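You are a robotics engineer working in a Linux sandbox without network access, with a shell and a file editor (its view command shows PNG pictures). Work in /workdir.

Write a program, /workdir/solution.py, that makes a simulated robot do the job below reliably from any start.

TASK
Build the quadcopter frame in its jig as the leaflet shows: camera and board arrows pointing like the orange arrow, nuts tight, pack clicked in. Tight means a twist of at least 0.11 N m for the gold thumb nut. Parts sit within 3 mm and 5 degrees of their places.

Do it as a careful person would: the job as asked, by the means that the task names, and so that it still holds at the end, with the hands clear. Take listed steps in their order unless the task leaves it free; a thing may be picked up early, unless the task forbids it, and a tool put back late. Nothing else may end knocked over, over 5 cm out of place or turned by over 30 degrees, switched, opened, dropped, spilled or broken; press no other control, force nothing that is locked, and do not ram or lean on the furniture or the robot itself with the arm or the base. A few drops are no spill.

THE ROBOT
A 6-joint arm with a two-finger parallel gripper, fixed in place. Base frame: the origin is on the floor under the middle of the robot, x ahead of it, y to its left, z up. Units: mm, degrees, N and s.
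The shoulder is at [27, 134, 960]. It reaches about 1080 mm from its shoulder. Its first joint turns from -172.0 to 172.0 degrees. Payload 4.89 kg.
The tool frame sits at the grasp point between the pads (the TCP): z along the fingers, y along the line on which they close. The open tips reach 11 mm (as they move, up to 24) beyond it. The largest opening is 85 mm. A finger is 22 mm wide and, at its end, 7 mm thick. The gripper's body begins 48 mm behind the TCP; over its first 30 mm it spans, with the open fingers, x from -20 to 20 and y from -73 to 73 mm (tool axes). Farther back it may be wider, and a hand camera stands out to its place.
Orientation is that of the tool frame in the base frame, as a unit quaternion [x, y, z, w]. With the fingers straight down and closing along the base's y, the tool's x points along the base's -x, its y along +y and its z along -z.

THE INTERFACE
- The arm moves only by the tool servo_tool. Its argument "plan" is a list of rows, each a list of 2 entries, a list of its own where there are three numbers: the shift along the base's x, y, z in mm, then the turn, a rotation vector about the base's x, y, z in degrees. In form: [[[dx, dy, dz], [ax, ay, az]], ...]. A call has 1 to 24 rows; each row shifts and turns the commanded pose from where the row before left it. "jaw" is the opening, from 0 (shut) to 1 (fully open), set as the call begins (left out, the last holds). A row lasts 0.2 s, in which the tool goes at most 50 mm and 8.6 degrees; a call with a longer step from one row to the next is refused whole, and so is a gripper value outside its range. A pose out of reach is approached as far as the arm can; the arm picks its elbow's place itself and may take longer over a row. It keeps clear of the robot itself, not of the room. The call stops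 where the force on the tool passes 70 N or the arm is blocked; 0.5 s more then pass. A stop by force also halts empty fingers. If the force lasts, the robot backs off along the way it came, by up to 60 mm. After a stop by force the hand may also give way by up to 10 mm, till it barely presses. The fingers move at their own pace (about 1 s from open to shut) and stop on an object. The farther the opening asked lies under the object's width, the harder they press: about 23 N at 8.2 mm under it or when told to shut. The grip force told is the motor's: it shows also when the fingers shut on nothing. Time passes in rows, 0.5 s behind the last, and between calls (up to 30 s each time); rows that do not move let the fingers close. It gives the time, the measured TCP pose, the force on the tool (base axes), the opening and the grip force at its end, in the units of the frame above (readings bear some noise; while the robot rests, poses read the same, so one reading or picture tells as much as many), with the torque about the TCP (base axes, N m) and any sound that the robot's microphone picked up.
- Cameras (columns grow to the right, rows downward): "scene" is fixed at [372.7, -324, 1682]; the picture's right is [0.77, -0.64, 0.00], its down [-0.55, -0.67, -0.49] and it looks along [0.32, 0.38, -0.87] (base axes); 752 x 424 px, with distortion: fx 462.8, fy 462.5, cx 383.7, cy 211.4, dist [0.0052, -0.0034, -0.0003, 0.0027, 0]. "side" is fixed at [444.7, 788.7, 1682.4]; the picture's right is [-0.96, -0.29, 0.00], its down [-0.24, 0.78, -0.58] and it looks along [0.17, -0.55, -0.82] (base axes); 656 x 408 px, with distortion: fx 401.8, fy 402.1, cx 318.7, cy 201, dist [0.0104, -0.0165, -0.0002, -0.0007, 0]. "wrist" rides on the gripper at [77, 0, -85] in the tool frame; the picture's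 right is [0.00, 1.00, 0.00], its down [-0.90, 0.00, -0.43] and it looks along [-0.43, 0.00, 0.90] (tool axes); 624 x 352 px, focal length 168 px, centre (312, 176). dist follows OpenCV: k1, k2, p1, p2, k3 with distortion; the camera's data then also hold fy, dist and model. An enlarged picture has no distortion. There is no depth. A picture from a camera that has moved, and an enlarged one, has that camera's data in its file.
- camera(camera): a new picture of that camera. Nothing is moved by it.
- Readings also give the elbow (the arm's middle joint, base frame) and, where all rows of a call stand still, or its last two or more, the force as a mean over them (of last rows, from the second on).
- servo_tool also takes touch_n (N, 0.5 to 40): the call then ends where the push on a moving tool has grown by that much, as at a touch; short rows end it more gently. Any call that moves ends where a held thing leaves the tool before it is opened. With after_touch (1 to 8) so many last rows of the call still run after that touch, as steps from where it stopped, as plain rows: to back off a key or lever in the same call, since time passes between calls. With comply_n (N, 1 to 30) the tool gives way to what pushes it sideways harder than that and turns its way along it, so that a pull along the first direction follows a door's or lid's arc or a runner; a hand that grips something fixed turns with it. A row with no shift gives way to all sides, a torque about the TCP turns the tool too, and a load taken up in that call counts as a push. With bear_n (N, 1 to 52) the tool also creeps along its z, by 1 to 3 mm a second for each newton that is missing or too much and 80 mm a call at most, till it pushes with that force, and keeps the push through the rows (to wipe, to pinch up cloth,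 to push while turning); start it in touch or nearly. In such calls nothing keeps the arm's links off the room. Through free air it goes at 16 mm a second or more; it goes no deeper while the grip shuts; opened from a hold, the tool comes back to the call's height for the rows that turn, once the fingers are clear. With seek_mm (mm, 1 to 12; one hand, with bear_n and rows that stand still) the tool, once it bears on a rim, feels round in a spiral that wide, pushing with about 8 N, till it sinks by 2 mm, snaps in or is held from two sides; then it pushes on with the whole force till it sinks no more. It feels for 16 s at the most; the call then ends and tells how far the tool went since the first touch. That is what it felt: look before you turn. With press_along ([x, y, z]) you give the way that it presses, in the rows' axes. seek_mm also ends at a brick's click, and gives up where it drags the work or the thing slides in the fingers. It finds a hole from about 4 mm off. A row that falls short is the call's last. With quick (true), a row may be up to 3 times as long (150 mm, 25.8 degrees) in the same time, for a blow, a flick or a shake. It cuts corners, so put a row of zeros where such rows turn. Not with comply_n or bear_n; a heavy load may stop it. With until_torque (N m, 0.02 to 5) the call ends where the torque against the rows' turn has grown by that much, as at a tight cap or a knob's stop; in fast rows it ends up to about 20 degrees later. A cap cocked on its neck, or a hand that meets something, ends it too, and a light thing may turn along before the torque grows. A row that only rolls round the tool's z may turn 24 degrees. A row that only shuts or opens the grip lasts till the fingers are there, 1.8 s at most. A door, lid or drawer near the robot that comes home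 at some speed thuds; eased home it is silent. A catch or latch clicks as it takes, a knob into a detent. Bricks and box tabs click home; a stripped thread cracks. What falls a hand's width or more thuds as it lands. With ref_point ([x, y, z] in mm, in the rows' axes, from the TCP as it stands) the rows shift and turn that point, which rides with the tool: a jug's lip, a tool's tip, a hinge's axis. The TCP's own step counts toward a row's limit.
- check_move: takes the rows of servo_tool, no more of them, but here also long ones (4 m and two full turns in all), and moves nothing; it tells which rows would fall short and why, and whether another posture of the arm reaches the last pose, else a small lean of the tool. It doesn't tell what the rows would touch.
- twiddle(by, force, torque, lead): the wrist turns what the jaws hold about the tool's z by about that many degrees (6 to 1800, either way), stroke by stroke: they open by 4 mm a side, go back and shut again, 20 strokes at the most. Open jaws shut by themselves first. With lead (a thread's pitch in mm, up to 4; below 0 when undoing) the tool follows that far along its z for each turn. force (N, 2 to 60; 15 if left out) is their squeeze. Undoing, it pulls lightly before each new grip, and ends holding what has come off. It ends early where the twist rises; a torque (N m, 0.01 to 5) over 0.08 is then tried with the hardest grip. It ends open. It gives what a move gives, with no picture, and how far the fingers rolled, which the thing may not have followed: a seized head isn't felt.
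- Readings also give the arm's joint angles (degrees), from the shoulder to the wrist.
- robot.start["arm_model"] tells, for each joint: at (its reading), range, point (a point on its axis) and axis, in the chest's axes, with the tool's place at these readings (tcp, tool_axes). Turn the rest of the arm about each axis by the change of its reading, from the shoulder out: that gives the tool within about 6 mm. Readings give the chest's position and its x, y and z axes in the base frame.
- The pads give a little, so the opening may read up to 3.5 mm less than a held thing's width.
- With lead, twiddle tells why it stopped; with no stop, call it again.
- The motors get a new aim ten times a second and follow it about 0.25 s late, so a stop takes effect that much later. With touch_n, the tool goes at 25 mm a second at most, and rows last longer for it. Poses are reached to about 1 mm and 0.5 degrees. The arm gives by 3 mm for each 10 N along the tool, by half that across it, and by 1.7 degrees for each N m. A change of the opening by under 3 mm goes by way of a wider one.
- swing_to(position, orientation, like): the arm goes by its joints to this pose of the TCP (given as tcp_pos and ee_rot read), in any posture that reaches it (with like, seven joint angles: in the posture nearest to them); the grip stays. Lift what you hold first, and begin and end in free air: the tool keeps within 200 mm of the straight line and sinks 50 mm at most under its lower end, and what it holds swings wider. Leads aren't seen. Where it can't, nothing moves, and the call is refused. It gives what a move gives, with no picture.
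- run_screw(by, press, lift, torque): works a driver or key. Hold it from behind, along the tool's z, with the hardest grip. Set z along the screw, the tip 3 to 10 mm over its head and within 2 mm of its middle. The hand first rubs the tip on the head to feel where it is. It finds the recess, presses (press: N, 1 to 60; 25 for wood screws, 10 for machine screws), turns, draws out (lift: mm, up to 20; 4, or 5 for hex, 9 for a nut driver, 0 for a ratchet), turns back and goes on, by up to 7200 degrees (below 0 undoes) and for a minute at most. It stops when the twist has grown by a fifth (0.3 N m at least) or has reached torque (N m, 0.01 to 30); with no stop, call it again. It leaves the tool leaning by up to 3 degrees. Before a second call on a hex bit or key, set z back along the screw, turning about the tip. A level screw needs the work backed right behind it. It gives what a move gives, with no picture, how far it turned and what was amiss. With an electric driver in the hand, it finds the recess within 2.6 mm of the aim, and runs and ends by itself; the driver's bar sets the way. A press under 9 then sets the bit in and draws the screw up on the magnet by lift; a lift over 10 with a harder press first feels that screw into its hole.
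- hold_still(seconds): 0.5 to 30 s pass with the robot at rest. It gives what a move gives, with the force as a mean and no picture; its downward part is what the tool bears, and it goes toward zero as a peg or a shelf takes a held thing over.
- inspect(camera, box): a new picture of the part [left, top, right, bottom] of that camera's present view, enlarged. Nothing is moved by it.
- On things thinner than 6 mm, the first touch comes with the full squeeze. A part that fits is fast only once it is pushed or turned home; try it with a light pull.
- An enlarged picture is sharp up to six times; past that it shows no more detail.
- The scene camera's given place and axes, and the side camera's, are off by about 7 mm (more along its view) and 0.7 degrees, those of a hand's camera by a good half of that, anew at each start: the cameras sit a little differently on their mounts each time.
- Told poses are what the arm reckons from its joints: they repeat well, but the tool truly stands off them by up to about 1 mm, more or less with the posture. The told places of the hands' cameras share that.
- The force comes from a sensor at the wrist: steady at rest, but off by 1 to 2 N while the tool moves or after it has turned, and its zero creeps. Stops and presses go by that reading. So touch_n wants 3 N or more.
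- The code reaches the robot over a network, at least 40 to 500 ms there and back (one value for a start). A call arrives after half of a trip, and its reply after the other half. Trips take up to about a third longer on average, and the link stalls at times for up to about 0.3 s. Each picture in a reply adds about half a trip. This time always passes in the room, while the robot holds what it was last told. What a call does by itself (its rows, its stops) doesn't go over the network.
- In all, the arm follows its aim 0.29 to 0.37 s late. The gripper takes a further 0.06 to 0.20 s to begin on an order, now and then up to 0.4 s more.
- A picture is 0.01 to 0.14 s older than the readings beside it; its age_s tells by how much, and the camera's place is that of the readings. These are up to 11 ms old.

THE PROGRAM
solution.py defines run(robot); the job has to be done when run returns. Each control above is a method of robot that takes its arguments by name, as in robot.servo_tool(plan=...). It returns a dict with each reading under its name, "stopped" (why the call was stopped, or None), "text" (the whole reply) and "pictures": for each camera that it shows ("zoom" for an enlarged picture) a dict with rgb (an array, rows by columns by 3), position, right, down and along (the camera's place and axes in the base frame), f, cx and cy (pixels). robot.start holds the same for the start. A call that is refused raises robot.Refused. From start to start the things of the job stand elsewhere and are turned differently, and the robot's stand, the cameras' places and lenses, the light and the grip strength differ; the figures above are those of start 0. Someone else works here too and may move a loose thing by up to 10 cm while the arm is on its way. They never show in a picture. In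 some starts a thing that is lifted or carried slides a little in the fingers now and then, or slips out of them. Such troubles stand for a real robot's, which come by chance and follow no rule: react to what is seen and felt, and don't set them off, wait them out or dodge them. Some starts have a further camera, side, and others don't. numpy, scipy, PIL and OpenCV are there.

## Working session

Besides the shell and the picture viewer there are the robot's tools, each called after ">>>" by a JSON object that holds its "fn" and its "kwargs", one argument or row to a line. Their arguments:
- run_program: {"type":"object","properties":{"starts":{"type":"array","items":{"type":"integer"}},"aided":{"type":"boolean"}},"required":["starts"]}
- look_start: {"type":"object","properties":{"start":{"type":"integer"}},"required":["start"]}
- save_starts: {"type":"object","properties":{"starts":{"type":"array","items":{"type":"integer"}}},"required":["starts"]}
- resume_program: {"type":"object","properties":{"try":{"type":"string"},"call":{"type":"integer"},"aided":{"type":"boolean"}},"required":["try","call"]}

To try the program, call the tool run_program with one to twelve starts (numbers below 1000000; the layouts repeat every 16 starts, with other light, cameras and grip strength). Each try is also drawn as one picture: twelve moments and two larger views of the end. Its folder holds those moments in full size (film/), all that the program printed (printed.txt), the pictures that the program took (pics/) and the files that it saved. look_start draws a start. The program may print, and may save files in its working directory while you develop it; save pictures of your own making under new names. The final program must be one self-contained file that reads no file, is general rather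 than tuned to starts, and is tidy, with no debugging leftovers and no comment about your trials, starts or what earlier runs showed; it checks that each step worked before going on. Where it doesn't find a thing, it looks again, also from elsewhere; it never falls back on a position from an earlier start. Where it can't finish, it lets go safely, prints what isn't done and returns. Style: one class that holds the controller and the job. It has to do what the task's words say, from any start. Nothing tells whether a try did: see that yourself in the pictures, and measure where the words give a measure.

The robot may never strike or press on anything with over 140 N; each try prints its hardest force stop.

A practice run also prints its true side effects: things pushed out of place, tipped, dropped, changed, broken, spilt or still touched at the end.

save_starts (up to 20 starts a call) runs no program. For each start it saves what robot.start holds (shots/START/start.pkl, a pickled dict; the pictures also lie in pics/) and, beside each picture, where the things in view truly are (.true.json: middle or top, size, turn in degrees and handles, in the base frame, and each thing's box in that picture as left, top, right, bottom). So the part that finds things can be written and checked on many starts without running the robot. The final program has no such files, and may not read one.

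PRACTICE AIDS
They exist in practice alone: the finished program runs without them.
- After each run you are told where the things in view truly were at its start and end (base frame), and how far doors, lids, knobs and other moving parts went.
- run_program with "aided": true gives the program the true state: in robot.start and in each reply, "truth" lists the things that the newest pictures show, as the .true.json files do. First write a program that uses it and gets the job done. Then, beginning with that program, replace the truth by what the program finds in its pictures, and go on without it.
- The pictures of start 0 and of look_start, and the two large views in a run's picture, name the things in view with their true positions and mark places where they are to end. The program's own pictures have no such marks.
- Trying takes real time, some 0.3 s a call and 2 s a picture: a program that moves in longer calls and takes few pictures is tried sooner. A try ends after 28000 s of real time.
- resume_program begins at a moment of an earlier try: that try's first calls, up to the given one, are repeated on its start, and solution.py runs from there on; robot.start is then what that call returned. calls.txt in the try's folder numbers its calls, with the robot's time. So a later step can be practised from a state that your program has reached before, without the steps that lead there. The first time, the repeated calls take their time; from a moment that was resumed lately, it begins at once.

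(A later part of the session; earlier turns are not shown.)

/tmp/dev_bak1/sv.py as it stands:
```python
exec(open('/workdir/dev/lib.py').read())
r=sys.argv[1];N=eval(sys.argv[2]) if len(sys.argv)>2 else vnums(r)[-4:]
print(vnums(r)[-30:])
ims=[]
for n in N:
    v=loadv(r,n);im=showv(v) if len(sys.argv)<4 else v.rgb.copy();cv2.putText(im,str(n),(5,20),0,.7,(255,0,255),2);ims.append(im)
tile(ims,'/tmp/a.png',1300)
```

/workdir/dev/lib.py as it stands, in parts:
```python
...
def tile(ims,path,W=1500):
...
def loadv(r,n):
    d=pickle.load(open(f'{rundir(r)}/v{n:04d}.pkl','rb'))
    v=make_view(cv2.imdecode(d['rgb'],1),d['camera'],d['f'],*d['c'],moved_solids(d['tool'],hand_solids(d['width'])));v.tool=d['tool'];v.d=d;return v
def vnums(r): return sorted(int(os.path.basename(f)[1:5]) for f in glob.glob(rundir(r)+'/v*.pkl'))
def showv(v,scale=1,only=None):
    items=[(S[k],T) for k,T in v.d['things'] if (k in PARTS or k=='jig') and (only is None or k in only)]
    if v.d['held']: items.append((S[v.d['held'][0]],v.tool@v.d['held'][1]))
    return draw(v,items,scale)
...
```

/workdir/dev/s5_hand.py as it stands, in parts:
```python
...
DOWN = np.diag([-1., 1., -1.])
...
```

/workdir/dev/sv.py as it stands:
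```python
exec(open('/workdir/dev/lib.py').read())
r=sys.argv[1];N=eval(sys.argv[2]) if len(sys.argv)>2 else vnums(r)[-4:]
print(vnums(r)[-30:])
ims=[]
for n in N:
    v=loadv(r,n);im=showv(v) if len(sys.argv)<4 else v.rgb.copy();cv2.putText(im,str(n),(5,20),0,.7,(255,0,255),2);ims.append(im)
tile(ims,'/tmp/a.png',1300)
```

View /workdir/runs/017_start14/film.png

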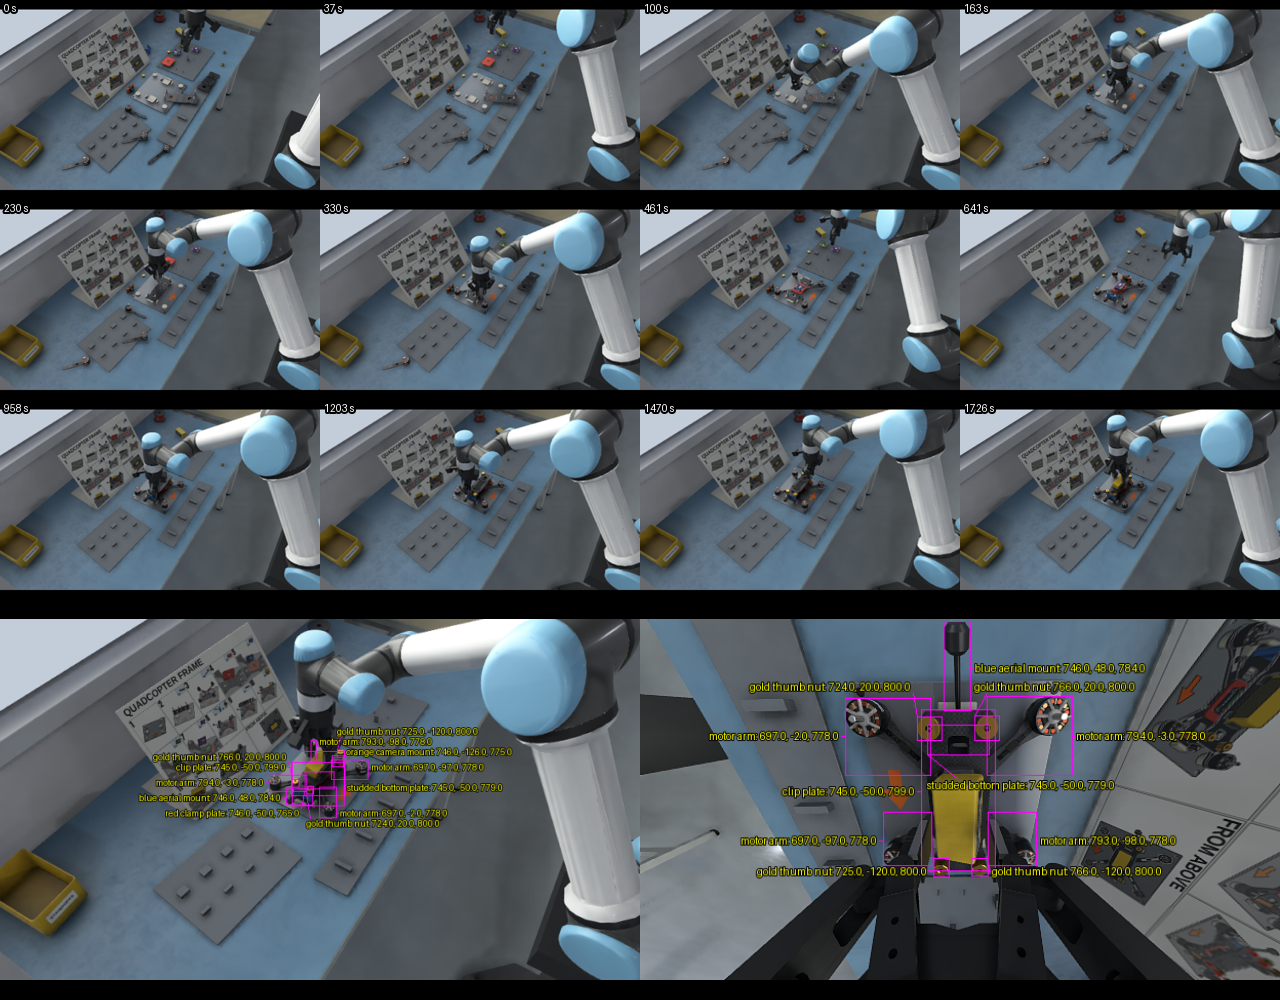

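```bash
cd /workdir; ls -l --time-style=full-iso runs/017_start14/{v0003.pkl,state399.pkl,state611.pkl,film.png} | cut -c30-; tail -16 runs/017_start0/log.txt | grep -v "best_fit" | sed 's/tcp_pos.*chest axes[^/]*//' | cut -c1-230; grep "twiddle" runs/017_start{0,14}/log.txt | sed 's/{.*}//; s/mean force[^/]*//' | cut -c10-200; cd dev; cat > q.py <<'EOF'
exec(open('/workdir/dev/lib.py').read())
ims=[]
for r in ('017_start14','017_start0'):
    N=vnums(r)[-5:]
    for n in N[1::1][-3:]:
        v=loadv(r,n);im=showv(v,1,('pack',));cv2.putText(im,str(n),(5,20),0,.7,(255,0,255),2);ims.append(im)
tile(ims,'/tmp/a.png',1300)
EOF
python q.py
```

```text
511 1970-01-01 00:00:00.000000000 +0000 runs/017_start14/film.png
222 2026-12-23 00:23:45.218351205 +0000 runs/017_start14/state399.pkl
128 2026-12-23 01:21:38.793261998 +0000 runs/017_start14/state611.pkl
780 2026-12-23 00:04:52.645811053 +0000 runs/017_start14/v0003.pkl
 585 1598.9     see_held -> [[ 551.21 -204.38  786.47] [ -72.5 -161.7   -2.1]] [[-0.13  0.   32.16] [180.    0.1   0. ]]
 585 1598.9   pick <pack [ 551.3 -203.5  755.3] yaw 132 tilt 3> <plan w34 at[ 0.  0. 41.] pitch0 d9.0 gap7 c0.2> -> True
 587 1603.5     see_held -> [[744.35 149.61 843.36] [-126.4 -127.2   -1.1]] [[ 0.02 -0.   32.17] [-180.     0.1    0. ]]
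 587 1603.5     line up [[ 0.1  -0.19  0.29] [-0.1  0.3  0.2]]
 588 1606.4     * servo_tool {'touch_n': 5.0} z828.80 F [-0.4  0.3  0.8] M [ 0.03 -0.11  0.02] w 34.10 | stopped in row 10: TOUCH
 588 1606.4     inserted -0.76
 588 1606.4   insert [[744.16 150.1  797.4 ] [ 1.1 -0.9 90.2]] 11 -> True
 589 1609.0   * servo_tool {'bear_n': 12} z827.60 F [-2.6 -0.4 10.5] M [0.16 0.08 0.02] w 34.10 | mean force: [-2.39, -0.51, 8.85] / heard: snap
 589 1609.0   height -1.96 time_s: 1609.0 / / heard: snap
 590 1611.6   * servo_tool {'bear_n': 20} z827.50 F [-4.4 -0.1 18.7] M [0.08 0.14 0.  ] w 34.10 | mean force: [-4.56, -0.21, 17.72]
 590 1611.6   height -2.06 time_s: 1611.6 / 
 591 1614.1   * servo_tool {'bear_n': 30} z818.20 F [-2.4  0.2 22.6] M [0.05 0.07 0.01] w 34.10 | mean force: [-3.61, -0.54, 22.57]
 591 1614.1   height -11.36 time_s: 1614.1 / 
 594 1619.7   in place <fit 0.00 m0.00 seen0 [[744.16 150.1  797.4 ] [ 1.1 -0.9 90.2]]> [[0. 0. 0.] [0. 0. 0.]]
 594 1619.7 fit_part pack [[ 0.  0. 39.] [0. 0. 0.]] 11 -> <pack [744.2 149.8 812.4] yaw 90 tilt 1>
 594 1619.7 CHECKPOINT 594 done 17 cpu 76
start0/log.txt: 459  856.5   * twiddle  z824.80 F [-0.6 -0.7  0.6] M [ 0.12 -0.08 -0.01] w 23.60 | / fingers rolled: 1000.0 / strokes: 7
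start0/log.txt: 461  917.9   * twiddle  z825.00 F [-1.2 -0.7  0.9] M [ 0.14 -0.18 -0.01] w 24.50 | / fingers rolled: 900.0 / strokes: 6
start0/log.txt: 463  954.1   * twiddle  z825.30 F [ 0.4  0.6 -0.3] M [-0.11  0.05  0.02] w 24.50 | / fingers rolled: 264.0 / strokes: 4 / stopped: the twist at the wrist rose to the torque as
start0/log.txt: 482 1044.1   * twiddle  z823.10 F [-1.7 -1.6  1.5] M [ 0.29 -0.24 -0.03] w 23.90 | / fingers rolled: 1030.0 / strokes: 7
start0/log.txt: 484 1105.6   * twiddle  z821.90 F [-1.7 -1.3  1.7] M [ 0.25 -0.23 -0.03] w 23.20 | / fingers rolled: 900.0 / strokes: 6
start0/log.txt: 486 1141.3   * twiddle  z821.70 F [ 0.3  0.1 -0.4] M [-0.04  0.04 -0.01] w 23.20 | / fingers rolled: 239.0 / strokes: 4 / stopped: the twist at the wrist rose to the torque as
start0/log.txt: 507 1235.1   * twiddle  z827.40 F [-1.5 -2.   1.5] M [ 0.37 -0.24 -0.06] w 23.20 | / fingers rolled: 1050.0 / strokes: 7
start0/log.txt: 509 1296.8   * twiddle  z826.20 F [-1.4 -1.9  1.6] M [ 0.37 -0.24 -0.05] w 23.20 | / fingers rolled: 900.0 / strokes: 6
start0/log.txt: 511 1341.7   * twiddle  z825.70 F [ 0.  -0.2 -0.5] M [ 0.04 -0.05 -0.02] w 23.20 | / fingers rolled: 381.0 / strokes: 5 / stopped: the twist at the wrist rose to the torque as
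start0/log.txt: 568 1487.3   * twiddle  z823.70 F [-1.7 -1.8  2.3] M [ 0.33 -0.23 -0.02] w 23.20 | / fingers rolled: 1060.0 / strokes: 7
start0/log.txt: 570 1548.8   * twiddle  z823.60 F [-2.1 -2.1  1.8] M [ 0.37 -0.31 -0.03] w 23.20 | / fingers rolled: 900.0 / strokes: 6
start0/log.txt: 572 1582.6   * twiddle  z823.50 F [-0.6 -0.8  0.2] M [ 0.09 -0.11 -0.03] w 23.20 | / fingers rolled: 201.0 / strokes: 4 / stopped: the twist at the wrist rose to the torque as
start14/log.txt: 425  773.1   * twiddle  z822.20 F [ 2.3  4.  -1.6] M [-0.54  0.3   0.12] w 24.60 | / fingers rolled: 1060.0 / strokes: 7
start14/log.txt: 427  834.6   * twiddle  z821.50 F [ 2.6  4.2 -1.6] M [-0.57  0.35  0.14] w 24.20 | / fingers rolled: 900.0 / strokes: 6
start14/log.txt: 429  868.5   * twiddle  z820.90 F [-0.3  0.1 -0.4] M [-0.01 -0.02 -0.02] w 22.60 | / fingers rolled: 182.0 / strokes: 4 / stopped: the twist at the wrist rose to the torque a
start14/log.txt: 448  958.0   * twiddle  z822.20 F [ 4.   4.1 -1.8] M [-0.54  0.54  0.17] w 24.20 | / fingers rolled: 1060.0 / strokes: 7
start14/log.txt: 450 1019.5   * twiddle  z822.10 F [ 3.6  4.3 -1.8] M [-0.57  0.44  0.17] w 22.60 | / fingers rolled: 900.0 / strokes: 6
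start14/log.txt: 452 1052.8   * twiddle  z822.30 F [ 0.5  0.  -0.1] M [0.04 0.07 0.  ] w 22.60 | / fingers rolled: 182.0 / strokes: 4 / stopped: the twist at the wrist rose to the torque aske
start14/log.txt: 469 1141.3   * twiddle  z821.40 F [ 2.4  3.8 -2.5] M [-0.5   0.32  0.15] w 24.60 | / fingers rolled: 1050.0 / strokes: 7
start14/log.txt: 471 1203.0   * twiddle  z820.40 F [ 2.7  4.3 -2.5] M [-0.59  0.34  0.14] w 24.20 | / fingers rolled: 900.0 / strokes: 6
start14/log.txt: 473 1236.8   * twiddle  z819.90 F [ 0.2  0.1 -1.1] M [-0.02  0.03 -0.01] w 22.60 | / fingers rolled: 203.0 / strokes: 4 / stopped: the twist at the wrist rose to the torque a
start14/log.txt: 506 1347.5   * twiddle  z819.90 F [ 2.7  3.7 -1.9] M [-0.52  0.37  0.17] w 25.00 | / fingers rolled: 1060.0 / strokes: 7
start14/log.txt: 508 1409.1   * twiddle  z820.90 F [ 2.7  3.8 -1.4] M [-0.52  0.35  0.15] w 25.00 | / fingers rolled: 900.0 / strokes: 6
start14/log.txt: 510 1470.0   * twiddle  z821.80 F [ 2.6  4.  -2.2] M [-0.55  0.31  0.16] w 24.60 | / fingers rolled: 900.0 / strokes: 6
start14/log.txt: 512 1531.0   * twiddle  z822.30 F [ 2.5  3.7 -1.9] M [-0.51  0.31  0.14] w 24.60 | / fingers rolled: 900.0 / strokes: 6
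start14/log.txt: 514 1592.3   * twiddle  z822.30 F [ 2.6  3.8 -1.6] M [-0.52  0.31  0.15] w 24.20 | / fingers rolled: 900.0 / strokes: 6
```

View /tmp/a.png

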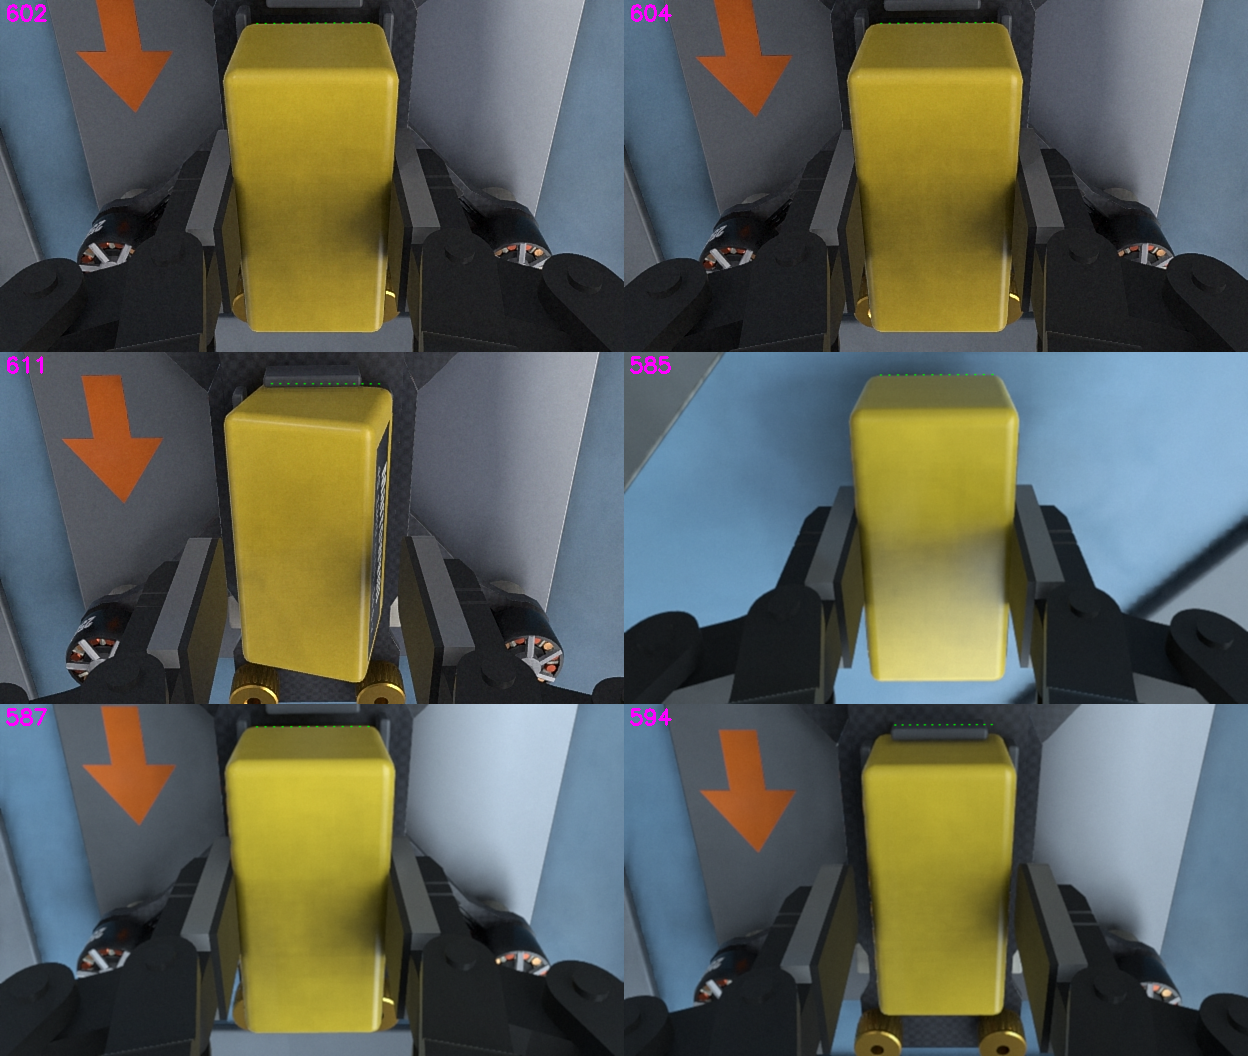

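```bash
cd /workdir; awk '$1>=476 && $1<=520' runs/017_start14/log.txt | grep -v "best_fit\|time_s" | cut -c1-190; grep -h "inserted\|height\|in place" runs/017_start{0,14}/log.txt | awk '$1>=420' | cut -c1-130 | tr -s ' ' | grep -v "in place" | cut -d' ' -f4,5 | tr '\n' ' '; python - <<'EOF'
import glob,os
for r in ('017_start14','017_start2'):
    T={int(l.split()[0]):float(l.split()[1]) for l in open(f'/workdir/runs/{r}/calls.txt')}
    F=sorted((int(os.path.basename(f)[5:-4]),os.path.getmtime(f)) for f in glob.glob(f'/workdir/runs/{r}/state*.pkl'))
    print(); print([(b[0],round(T[b[0]]-T[a[0]]),round(b[1]-a[1])) for a,b in zip(F,F[1:])])
r='017_start14';T={int(l.split()[0]):float(l.split()[1]) for l in open(f'/workdir/runs/{r}/calls.txt')}
F=sorted((int(os.path.basename(f)[1:-4]),os.path.getmtime(f)) for f in glob.glob(f'/workdir/runs/{r}/v*.pkl'))
print([(b[0],round(T[b[0]]-T[a[0]]),round(b[1]-a[1])) for a,b in zip(F,F[1:]) if 400<b[0]<530])
EOF
cd dev; python sv.py 017_start14 "[504,507,515,517]" raw >/dev/null
```

```text
 476 1238.8   in place <fit 0.72 m0.00 seen103 [[765.96  19.31 793.4 ] [  -0.3   -0.2 -120.3]]> [[-0.05 -0.72 -0.91] [ 0.  0. -0.]]
 476 1238.8 fit_part nut [[-70.  21.  39.] [0. 0. 0.]] 7 -> <nut [766.6  18.9 799.8] yaw -120 tilt 0>
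 476 1238.8 CHECKPOINT 476 done 15 cpu 59
 480 1246.2   examine <nut [ 829.8 -257.3  748. ] yaw 167 tilt 0> [[ 829.73 -257.16  772.46] [ 44.2 174.3  -0.6]] -> False <nut [ 829.8 -257.3  748. ] yaw 167 tilt 0>
 488 1255.5   recognised <nut [ 886.1 -332.   745.2] yaw -132 tilt 22>?
 492 1262.3   examine <nut [ 886.1 -332.   745.2] yaw -132 tilt 22> [[ 787.7  -337.38  977.58] [  0.1 175.4   0. ]] -> True <nut [ 885.1 -330.   745.1] yaw 115 tilt 0>
 496 1269.5   examine <nut [ 885.1 -330.   745.1] yaw 115 tilt 0> [[ 885.12 -330.17  769.54] [ -31.9 -177.    -0.4]] -> True <nut [ 885.1 -330.   744.7] yaw 85 tilt 0>
 502 1278.1     see_held -> [[ 885.49 -330.15  779.28] [ -31.6 -177.2   -0.1]] [[-0.26  0.02 25.59] [-142.8 -109.6   -0.2]]
 502 1278.1   pick <nut [ 885.1 -330.   744.7] yaw 85 tilt 0> <plan w16 at[ 0.  0. 30.] pitch0 d4.3 gap7 c0.0> -> True
 504 1281.8     see_held -> [[ 723.55 -121.    830.1 ] [ -23.8 -178.3    0.1]] [[-0.3   0.   25.59] [-142.7 -109.5   -0.5]]
 504 1281.8     line up [[-0.22  0.13 -0.11] [-0.1  0.1 -0. ]]
 505 1284.3     * servo_tool {'touch_n': 5.0} z819.60 F [ 0.8 -0.1  0.4] M [0.01 0.06 0.  ] w 16.00 | stopped in row 8: TOUCH
 505 1284.3     inserted -1.11
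 505 1284.3   insert [[ 723.89 -120.89  795.11] [-0.1  0.3 89.7]] 7 -> True
 506 1347.5   * twiddle {'by': 1800, 'force': 15, 'torque': 0.135, 'lead': 0.7} z819.90 F [ 2.7  3.7 -1.9] M [-0.52  0.37  0.17] w 25.00 | mean force: [2.69, 3.68, -1.86] / fingers rolled: 1
 507 1347.5   height -0.80
 508 1409.1   * twiddle {'by': 1800, 'force': 15, 'torque': 0.135, 'lead': 0.7} z820.90 F [ 2.7  3.8 -1.4] M [-0.52  0.35  0.15] w 25.00 | mean force: [3.02, 4.02, -1.39] / fingers rolled: 9
 509 1409.1   height 0.19
 510 1470.0   * twiddle {'by': 1800, 'force': 15, 'torque': 0.135, 'lead': 0.7} z821.80 F [ 2.6  4.  -2.2] M [-0.55  0.31  0.16] w 24.60 | mean force: [2.46, 3.72, -1.9] / fingers rolled: 90
 511 1470.0   height 1.09
 512 1531.0   * twiddle {'by': 1800, 'force': 15, 'torque': 0.135, 'lead': 0.7} z822.30 F [ 2.5  3.7 -1.9] M [-0.51  0.31  0.14] w 24.60 | mean force: [2.62, 3.5, -1.89] / fingers rolled: 90
 513 1531.0   height 1.59
 514 1592.3   * twiddle {'by': 1800, 'force': 15, 'torque': 0.135, 'lead': 0.7} z822.30 F [ 2.6  3.8 -1.6] M [-0.52  0.31  0.15] w 24.20 | mean force: [2.63, 3.94, -1.16] / fingers rolled: 9
 515 1592.3   height 1.59
 516 1594.4   * servo_tool {} z857.10 F [ 2.8  4.3 -2.2] M [-0.58  0.34  0.12] w 24.20 | 
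 517 1594.4   in place <fit 0.75 m0.00 seen82 [[ 724.41 -120.77  794.42] [-0.5  0.  89.8]]> [[ 0.12 -0.52 -0.7 ] [-0.5  0.1  0. ]]
 517 1594.4 fit_part nut [[ 70. -21.  39.] [0. 0. 0.]] 7 -> <nut [ 723.9 -120.9  800.6] yaw 90 tilt 0>
 517 1594.4 CHECKPOINT 517 done 16 cpu 64
 518 1598.3     * servo_tool {} z815.00 F [ 2.5  4.  -1.6] M [-0.5   0.2  -0.17] w 85.00 | mean force: [2.82, 3.26, -1.64]
 520 1600.3     * servo_tool {} z808.30 F [ 2.4  3.  -1.5] M [-0.39  0.18 -0.11] w 85.00 | mean force: [2.5, 3.1, -1.51]
inserted 0.50 inserted 3.49 height 3.53 height 3.70 height 4.19 inserted -0.12 height -1.52 height -2.72 height -2.91 inserted 0.46 height 0.22 height -0.99 height -1.64 inserted 3.07 height 2.35 height 2.25 height 2.18 inserted -0.76 height -1.96 height -2.06 height -11.36 inserted 2.94 height 1.33 height 0.63 height 0.05 inserted 3.40 height 2.11 height 2.00 height 2.20 inserted 3.09 height 1.49 height 0.48 height -0.01 inserted -1.11 height -0.80 height 0.19 height 1.09 height 1.59 height 1.59 inserted 15.85 inserted 13.04 inserted 13.04 inserted 12.83 inserted 13.13 inserted 13.04 inserted 5.30 height 4.89 height 4.80 height 4.60 
[(133, 79, 128), (153, 30, 52), (170, 32, 54), (204, 58, 87), (241, 69, 105), (257, 23, 45), (276, 31, 56), (296, 33, 63), (314, 25, 50), (363, 91, 164), (380, 31, 70), (399, 29, 48), (432, 206, 623), (455, 184, 758), (476, 184, 678), (517, 356, 1116), (611, 132, 298)]

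[(132, 98, 145), (163, 59, 75), (182, 36, 56), (201, 37, 60), (219, 32, 50), (240, 40, 67), (258, 28, 45), (277, 34, 68), (297, 35, 67), (317, 29, 64)]
[(401, 5, 5), (403, 3, 3), (409, 9, 11), (413, 8, 8), (415, 2, 3), (421, 10, 10), (423, 4, 6), (426, 67, 256), (428, 62, 206), (430, 34, 112), (432, 2, 3), (434, 4, 5), (436, 3, 3), (442, 10, 13), (444, 4, 7), (446, 2, 5), (449, 65, 358), (451, 62, 243), (453, 33, 122), (455, 2, 3), (457, 4, 5), (459, 2, 3), (465, 10, 10), (467, 5, 7), (470, 65, 268), (472, 62, 256), (474, 34, 128), (476, 2, 2), (478, 4, 5), (480, 3, 4), (482, 4, 4), (484, 2, 3), (486, 2, 2), (488, 2, 3), (490, 4, 5), (492, 3, 4), (494, 4, 6), (496, 3, 4), (502, 9, 9), (504, 4, 5), (507, 66, 208), (509, 62, 188), (511, 61, 239), (513, 61, 243), (515, 61, 184), (517, 2, 3), (519, 4, 5), (521, 2, 2), (527, 9, 10)]
```

```bash
cd /workdir/dev; cat > q.py <<'EOF'
exec(open('/workdir/dev/lib.py').read())
ims=[]
r='017_start14'
for n in (401,403,413,415,434,436,490,492,494,496,423,432,504,517):
    v=loadv(r,n);im=v.rgb[:,156:468].copy();cv2.putText(im,str(n),(5,20),0,.7,(255,0,255),2);ims.append(im)
tile(ims,'/tmp/a.png',1570)
EOF
python q.py; grep frame ../runs/017*/log.txt
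```

```text
../runs/017_start0/log.txt: 177  292.9 frame 0.59 [[-1.09 -0.54  2.28] [-0.1  1.3 -0.1]]
../runs/017_start14/log.txt: 133  211.1 frame 0.57 [[0.56 0.4  0.03] [-0.1 -0.2 -0.2]]
../runs/017_start2/log.txt: 163  300.7 frame 0.59 [[ 0.33  0.47 -0.23] [-0.1 -0.1  0. ]]
```

View /tmp/a.png

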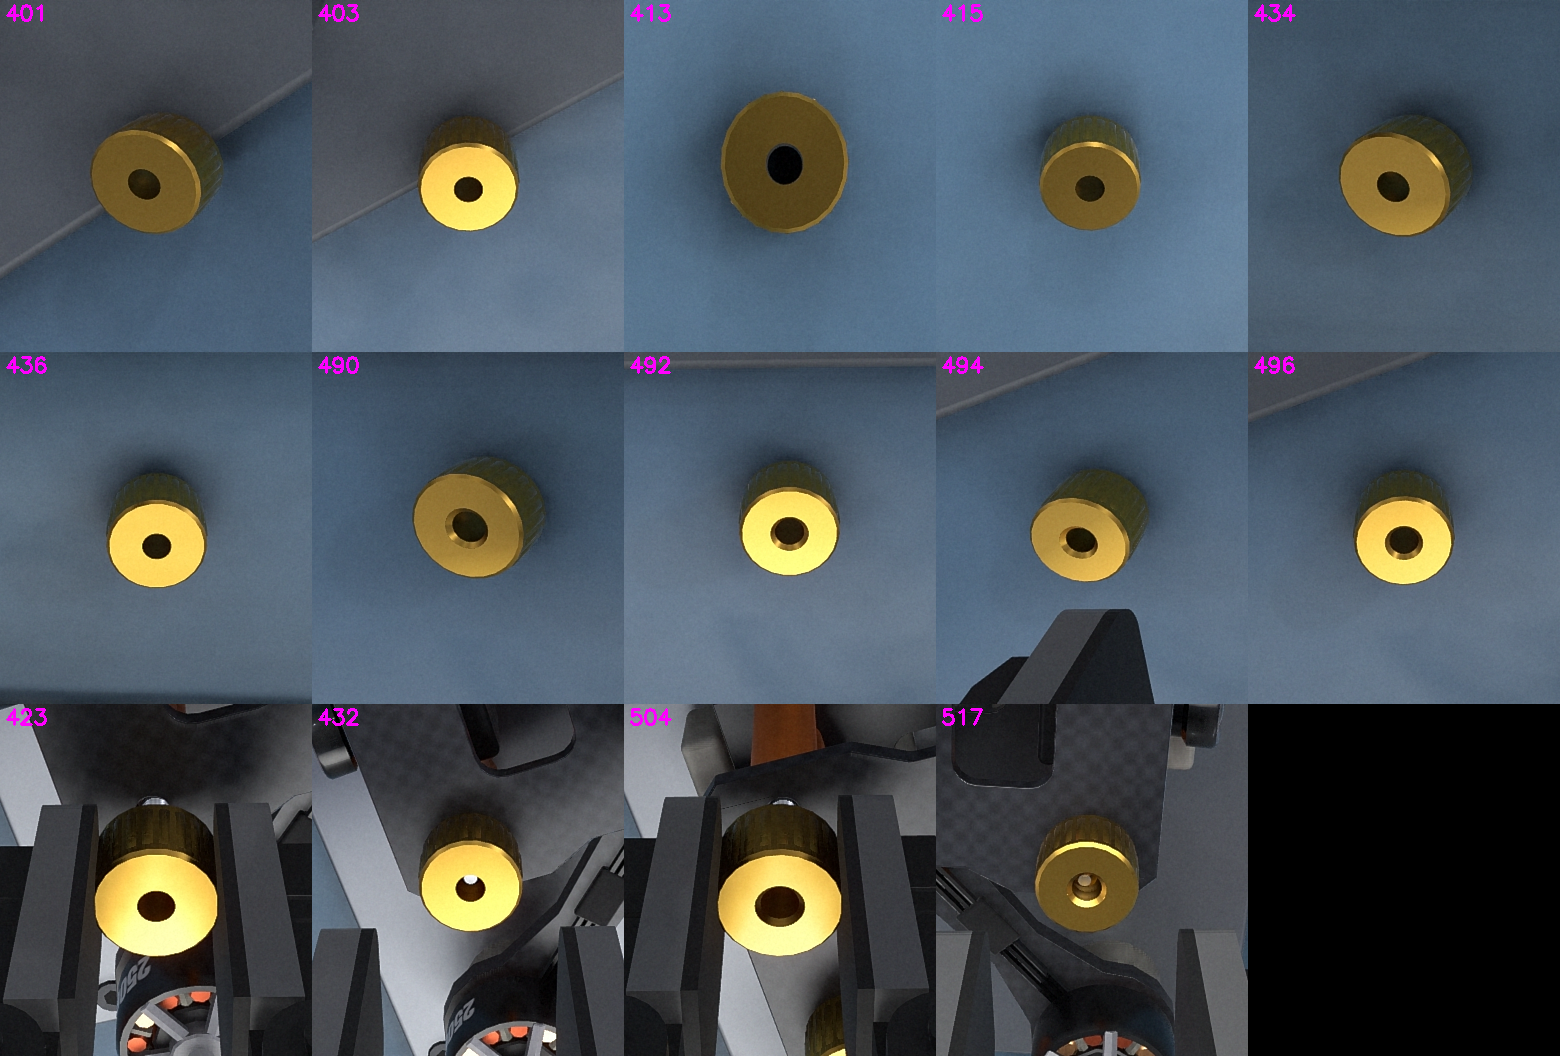

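```bash
cd /workdir
awk '$1>=135 && $1<=177' runs/017_start0/log.txt | grep -v "best_fit" | cut -c1-170 | tail -12; echo; awk '$1>=317' runs/017_start2/log.txt | cut -c1-200 | head -30; echo; awk '$1>=60' runs/017_start6/log.txt | cut -c1-200 | head -24
```

```text
 159  261.7     line up [[-0.58  0.03 -0.25] [ 0.2 -0.4  0.1]]
 161  263.7     see_held -> [[744.54 150.57 783.54] [ 126.9 -127.4   -0.6]] [[ 0.02 -0.33 19.2 ] [  -0.9 -180.    -1. ]]
 161  263.7     line up [[ 0.73 -0.09  0.21] [-0.2 -0.2 -0. ]]
 162  265.9     * servo_tool {'touch_n': 5.5} z777.30 F [0.1 0.3 0.7] M [-0.06 -0.02  0.02] w 56.10 | stopped in row 7: TOUCH
 162  265.9     inserted 1.96
 162  265.9   insert [[744.65 149.87 756.13] [-0.1  0.  90.3]] 5.50 -> True
 165  268.8   in place <fit 0.66 m0.00 seen439 [[744.13 150.93 757.52] [ 1.7 -0.9 90.2]]> [[1.05 0.51 1.39] [ 0.6 -1.7 -0.1]]
 165  268.8 fit_part bottom [[0. 0. 0.] [0. 0. 0.]] 5.50 -> <bottom [744.6 149.9 778.6] yaw 90 tilt 0>
 174  290.1 * servo_tool {} z845.40 F [-2.3 -2.8  4.1] M [ 0.29 -0.33 -0.13] w 62.30 | mean force: [-2.32, -2.64, 3.54]
 176  292.9 * servo_tool {} z866.30 F [-2.7 -3.1  2.7] M [ 0.58 -0.42 -0.05] w 62.30 | mean force: [-2.87, -3.38, 2.7]
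 177  292.9 frame 0.59 [[-1.09 -0.54  2.28] [-0.1  1.3 -0.1]]
 177  292.9 CHECKPOINT 177 done 1 cpu 42

 317  572.4   in place <fit 0.83 m0.00 seen477 [[745.41  51.24 783.22] [  0.2  -0.1 -90.2]]> [[-0.28  0.17 -0.19] [ 0.2  0.1 -0.1]]
 317  572.4 fit_part purple [[ 0.  0. 27.] [0. 0. 0.]] 9 -> <purple [745.2  51.  787.2] yaw -90 tilt 0>
 317  572.4 CHECKPOINT 317 done 9 cpu 47
 328  589.0   * servo_tool {} z1010.90 F [-2.  -0.5  2.2] M [ 0.08 -0.14 -0.02] w 46.50 | mean force: [-0.84, -0.71, 2.45]
 332  594.2   * servo_tool {} z1010.90 F [-2.3 -0.6  2.1] M [ 0.08 -0.18  0.01] w 46.50 | mean force: [-1.89, -0.05, 2.37]
 334  596.8   * servo_tool {} z1010.70 F [-1.8 -0.8  2.5] M [ 0.1  -0.09  0.02] w 46.50 | mean force: [-1.7, -0.2, 2.79]
 336  599.3   * servo_tool {} z1010.70 F [-2.  -0.4  2.3] M [ 0.06 -0.13 -0.01] w 46.50 | mean force: [-1.47, -0.08, 2.89]
 347  612.4   recognised <aerial [ 923.5 -354.9  757.8] yaw -55 tilt 42>?
 351  620.5     best_fit <aerial [ 923.5 -354.9  757.8] yaw -55 tilt 42> (<..>,<..>) 25 -> <fit 0.26 m0.26 seen857 [[ 933.93 -390.5   764.99] [-40.1 -37.8 -65. ]]>
 351  620.5   examine <aerial [ 923.5 -354.9  757.8] yaw -55 tilt 42> [[ 780.04 -398.93  971.96] [  0.3 180.    0. ]] -> False <aerial [ 923.5 -354.9  757.8] yaw -55 tilt 42>
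 351  620.5   recognised
 362  642.0   * servo_tool {} z1010.50 F [-1.6 -1.3  3. ] M [ 0.17 -0.04  0.05] w 85.20 | mean force: [-0.38, -0.85, 2.89]
 364  644.6   * servo_tool {} z1010.20 F [-2.4 -1.   3.1] M [ 0.13 -0.13  0.03] w 85.20 | mean force: [-2.21, -0.35, 2.57]
 366  647.1   * servo_tool {} z1010.70 F [-1.5 -0.1  2.8] M [ 0.01 -0.04 -0.04] w 85.20 | mean force: [-1.5, 0.63, 2.31]
 368  649.7   * servo_tool {} z1010.30 F [-2.1 -0.6  3.1] M [ 0.08 -0.09  0.01] w 85.20 | mean force: [-1.82, -0.06, 2.95]
 370  652.2   * servo_tool {} z1010.20 F [-1.3 -0.9  2.2] M [ 0.1  -0.05  0.03] w 85.20 | mean force: [-1.42, -0.24, 2.49]
 381  665.3   recognised <aerial [ 923.2 -354.5  757.7] yaw -58 tilt 42>?
 385  673.8     best_fit <aerial [ 923.2 -354.5  757.7] yaw -58 tilt 42> (<..>,<..>) 25 -> <fit 0.28 m0.28 seen850 [[ 937.92 -389.19  761.46] [-27.1 -42.8 -64.3]]>
 385  673.8   examine <aerial [ 923.2 -354.5  757.7] yaw -58 tilt 42> [[ 779.96 -398.8   971.79] [  -0.3 -180.     0. ]] -> False <aerial [ 923.2 -354.5  757.7] yaw -58 tilt 42>
 385  673.8   recognised
 396  696.2   * servo_tool {} z1010.50 F [-2.4 -0.3  2.6] M [ 0.03 -0.17 -0.01] w 85.20 | mean force: [-1.01, -0.61, 2.96]
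 398  698.8   * servo_tool {} z1010.80 F [-2.3 -0.6  2.6] M [ 0.07 -0.15  0.  ] w 85.20 | mean force: [-2.15, 0.19, 2.61]
 400  701.3   * servo_tool {} z1010.80 F [-1.5 -0.5  2.8] M [ 0.07 -0.04  0.  ] w 85.20 | mean force: [-1.52, 0.02, 2.73]
 402  703.8   * servo_tool {} z1010.70 F [-1.  -1.4  2.2] M [0.17 0.   0.06] w 85.20 | mean force: [-1.52, -0.44, 2.62]
 404  706.4   * servo_tool {} z1010.20 F [-1.2 -0.6  2.8] M [0.07 0.01 0.  ] w 85.20 | mean force: [-1.14, -0.05, 2.98]
 415  719.5   recognised <aerial [ 923.  -354.5  758.5] yaw -56 tilt 44>?
 419  728.1     best_fit <aerial [ 923.  -354.5  758.5] yaw -56 tilt 44> (<..>,<..>) 25 -> <fit 0.27 m0.27 seen864 [[ 937.36 -389.24  759.87] [-34.1 -35.9 -62.6]]>
 419  728.1   examine <aerial [ 923.  -354.5  758.5] yaw -56 tilt 44> [[ 780.15 -398.86  971.93] [  0.3 180.    0. ]] -> False <aerial [ 923.  -354.5  758.5] yaw -56 tilt 44>
 419  728.1   recognised
 419  728.1 Traceback (most recent call last):

  60  102.8   * servo_tool {} z809.30 F [-1.7 -1.2  1.5] M [ 0.07 -0.25  0.03] w 85.10 | mean force: [-1.19, -1.45, 1.45]
  63  105.3   best_fit <nut [ 898.5 -174.9  746.7] yaw -103 tilt 3> (<..>,<..>) 25 -> <fit 0.61 m0.61 seen182 [[ 898.26 -173.93  740.62] [ 4.9  6.3 -1.3]]>
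  63  105.3 examine <nut [ 898.5 -174.9  746.7] yaw -103 tilt 3> [[ 814.9  -178.71  821.54] [155.9  90.    0. ]] -> True <nut [ 898.9 -174.4  746.1] yaw 141 tilt 8>
  67  111.2   best_fit <camera [ 540.8 -141.1  758.2] yaw -24 tilt 1> (<..>,<..>) 25 -> <fit 0.63 m0.63 seen694 [[ 535.24 -139.85  739.59] [  0.3   1.1 -23.8]]>
  67  111.2 examine <camera [ 540.8 -141.1  758.2] yaw -24 tilt 1> [[ 898.54 -174.9   808.79] [155.9  90.   -0. ]] -> True <camera [ 541.4 -142.6  756.2] yaw -24 tilt 1>
  68  113.8   * servo_tool {} z821.50 F [-1.7 -1.4  1.5] M [ 0.07 -0.23  0.01] w 85.10 | mean force: [-0.85, -1.37, 1.33]
  70  115.5   * servo_tool {} z821.70 F [-1.6 -1.7  1.5] M [ 0.13 -0.23  0.01] w 85.10 | mean force: [-1.18, -1.1, 1.27]
  71  115.5   best_fit <blue [814.5 -95.9 759.1] yaw -1 tilt 0> (<..>,<..>) 25 -> <fit 0.62 m0.62 seen912 [[814.95 -95.98 755.17] [-0.2 -0.1 -0.5]]>
  71  115.5 examine <blue [814.5 -95.9 759.1] yaw -1 tilt 0> [[ 540.8  -141.16  820.1 ] [155.9  90.   -0. ]] -> True <blue [815. -96. 759.] yaw -1 tilt 0>
  74  120.7   * servo_tool {} z816.00 F [-1.6 -1.4  1.4] M [ 0.1  -0.22  0.01] w 85.10 | mean force: [-1.38, -1.4, 1.31]
  75  120.7   best_fit <aerial [681.6 -26.9 754.2] yaw -87 tilt 33> (<..>,<..>) 25 -> <fit 0.56 m0.56 seen827 [[683.14 -63.58 748.12] [-25.  -25.9 -84.3]]>
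  75  120.7 examine <aerial [681.6 -26.9 754.2] yaw -87 tilt 33> [[814.48 -95.85 821.14] [155.9  90.    0. ]] -> True <aerial [681.3 -27.2 754.1] yaw -87 tilt 33>
  79  125.3   best_fit <clamp [815.1  -2.9 760.5] yaw 89 tilt 1> (<..>,<..>) 25 -> <fit 0.59 m0.59 seen851 [[815.18  -3.15 758.4 ] [ 1.3  0.4 89.4]]>
  79  125.3 examine <clamp [815.1  -2.9 760.5] yaw 89 tilt 1> [[681.61 -26.94 816.18] [155.9  90.    0. ]] -> True <clamp [815.2  -3.2 759.9] yaw 89 tilt 1>
  82  130.1   * servo_tool {} z823.70 F [-2.1 -1.3  1. ] M [ 0.08 -0.31  0.04] w 85.10 | mean force: [-1.19, -0.65, 1.3]
  83  130.1   best_fit <clip [568.7  67.  761.6] yaw 82 tilt 10> (<..>,<..>) 25 -> <fit 0.59 m0.59 seen1682 [[567.75  67.77 755.12] [ 8.3 -7.2 82.1]]>
  83  130.1 examine <clip [568.7  67.  761.6] yaw 82 tilt 10> [[815.12  -2.87 822.5 ] [155.9  90.   -0. ]] -> True <clip [567.8  66.5 762. ] yaw 82 tilt 10>
  86  137.5   * servo_tool {} z809.10 F [-1.9 -1.2  1.8] M [ 0.09 -0.27  0.02] w 85.10 | mean force: [-1.52, -1.15, 1.4]
  87  137.5   best_fit <nut [827.3 317.1 747.2] yaw 2 tilt 90> (<..>,<..>) 25 -> <fit 0.67 m0.67 seen143 [[826.06 312.23 748.65] [ -2.8 126.3 128. ]]>
  87  137.5 examine <nut [827.3 317.1 747.2] yaw 2 tilt 90> [[568.69  67.01 823.61] [155.9  90.    0. ]] -> True <nut [825.9 317.7 748.7] yaw -89 tilt 89>
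  91  142.8   best_fit <arm [599.1 408.6 768.8] yaw 115 tilt 6> (<..>,<..>) 25 -> <fit 0.64 m0.64 seen1082 [[630.16 346.41 746.74] [  0.2   0.1 115. ]]>
  91  142.8 examine <arm [599.1 408.6 768.8] yaw 115 tilt 6> [[827.31 317.15 809.15] [155.9  90.    0. ]] -> True <arm [601.5 407.9 766.4] yaw 115 tilt 0>
  92  145.0   * servo_tool {} z823.70 F [-1.4 -1.6  1.6] M [ 0.16 -0.2   0.02] w 85.10 | mean force: [-1.47, -1.4, 1.32]
  94  147.5   * servo_tool {} z824.00 F [-1.7 -1.5  1.3] M [ 0.12 -0.23  0.01] w 85.10 | mean force: [-1.57, -1.51, 1.39]
```

```bash
cd /workdir; awk '$1>=100' runs/017_start6/log.txt | grep -v "servo_tool {} z8\|best_fit" | cut -c1-200 | head -14; grep "aerial" runs/017_start2/log.txt | head -8 | cut -c1-220; cd dev; cat > q.py <<'EOF'
exec(open('/workdir/dev/lib.py').read())
ims=[]
N6=vnums('017_start6')
for r,n,raw in (('017_start2',349,1),('017_start2',351,1),('017_start6',N6[-2],0),('017_start6',N6[-1],0)):
    v=loadv(r,n);im=v.rgb.copy() if raw else showv(v,1);cv2.putText(im,str(n),(5,20),0,.7,(255,0,255),2);ims.append(im)
tile(ims,'/tmp/a.png',1300)
EOF
python q.py
```

```text
 103  160.5 examine <arm [714.8 705.5 762.3] yaw 36 tilt 1> [[822.34 569.12 826.58] [-153.1  -88.4  -23.1]] -> True <arm [715.3 705.8 759.7] yaw 36 tilt 1>
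 103  160.5 CHECKPOINT 103 done 0 cpu 33
 103  160.5 CHECKPOINT 103 done 0 cpu 33
 107  168.0   examine <bottom [759.4 204.7 768.5] yaw 173 tilt 1> [[779.24 202.37 767.28] [ 10.8 179.3   0.8]] -> True <bottom [759.6 205.2 768.2] yaw 173 tilt 0>
 107  168.0     plan_parking <bottom [759.6 205.2 768.2] yaw 173 tilt 0> -> <plan w56 at[-68.   0.  21.] pitch0 d0.5 gap7 c3.9>
 111  176.9       * servo_tool {} z771.00 F [-0.2  0.4  6.7] M [-0.15  0.02  0.01] w 46.10 | mean force: [0.02, 0.3, 4.85]
 112  178.7     pick <bottom [759.6 205.2 768.2] yaw 173 tilt 0> <plan w56 at[-68.   0.  21.] pitch0 d0.5 gap7 c3.9> -> False
 112  178.7   park <bottom [759.6 205.2 768.2] yaw 173 tilt 0> -> True
 116  182.6   examine <bottom [759.6 205.2 766.6] yaw 173 tilt 0> [[827.05 196.89 802.48] [ 10.7 179.5   0.5]] -> True <bottom [761.6 210.  768.1] yaw 171 tilt 1>
 116  182.6     plan_parking <bottom [761.6 210.  768.1] yaw 171 tilt 1> -> <plan w56 at[-68.   0.  21.] pitch0 d0.6 gap7 c3.9>
 123  200.2       * servo_tool {'touch_n': 4} z772.30 F [0.1 0.1 0.7] M [-0.03 -0.04  0.03] w 46.10 | stopped in row 6: TOUCH
 124  202.0     pick <bottom [761.6 210.  768.1] yaw 171 tilt 1> <plan w56 at[-68.   0.  21.] pitch0 d0.6 gap7 c3.9> -> False
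 124  202.0   park <bottom [761.6 210.  768.1] yaw 171 tilt 1> -> True
 128  207.4   examine <bottom [761.6 210.  767.3] yaw 171 tilt 1> [[828.34 199.1  808.38] [-179.1   14.3   -1.1]] -> True <bottom [761.5 212.7 768.3] yaw 168 tilt 0>
  47   67.8 recognised <purple [ 735.  -326.6  759.2] yaw -90 tilt 0> <clamp [ 814.9 -150.6  760.4] yaw 90 tilt 1> <pack [ 627.1 -345.3  764.4] yaw 38 tilt 3>? <clip [ 578.3 -165.7  764. ] yaw 84 tilt 12>? <camera [ 686.
  59  106.5   best_fit <aerial [ 909.1 -275.5  749.1] yaw -37 tilt 33> (<..>,<..>) 25 -> <fit 0.42 m0.42 seen833 [[ 937.89 -297.55  743.03] [-10.8 -31.6 -36.1]]>
  59  106.5 examine <aerial [ 909.1 -275.5  749.1] yaw -37 tilt 33> [[ 815.27 -326.71  820.8 ] [155.9  90.    0. ]] -> False <aerial [ 909.1 -275.5  749.1] yaw -37 tilt 33>
 347  612.4   recognised <aerial [ 923.5 -354.9  757.8] yaw -55 tilt 42>?
 351  620.5     best_fit <aerial [ 923.5 -354.9  757.8] yaw -55 tilt 42> (<..>,<..>) 25 -> <fit 0.26 m0.26 seen857 [[ 933.93 -390.5   764.99] [-40.1 -37.8 -65. ]]>
 351  620.5   examine <aerial [ 923.5 -354.9  757.8] yaw -55 tilt 42> [[ 780.04 -398.93  971.96] [  0.3 180.    0. ]] -> False <aerial [ 923.5 -354.9  757.8] yaw -55 tilt 42>
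 381  665.3   recognised <aerial [ 923.2 -354.5  757.7] yaw -58 tilt 42>?
 385  673.8     best_fit <aerial [ 923.2 -354.5  757.7] yaw -58 tilt 42> (<..>,<..>) 25 -> <fit 0.28 m0.28 seen850 [[ 937.92 -389.19  761.46] [-27.1 -42.8 -64.3]]>
```

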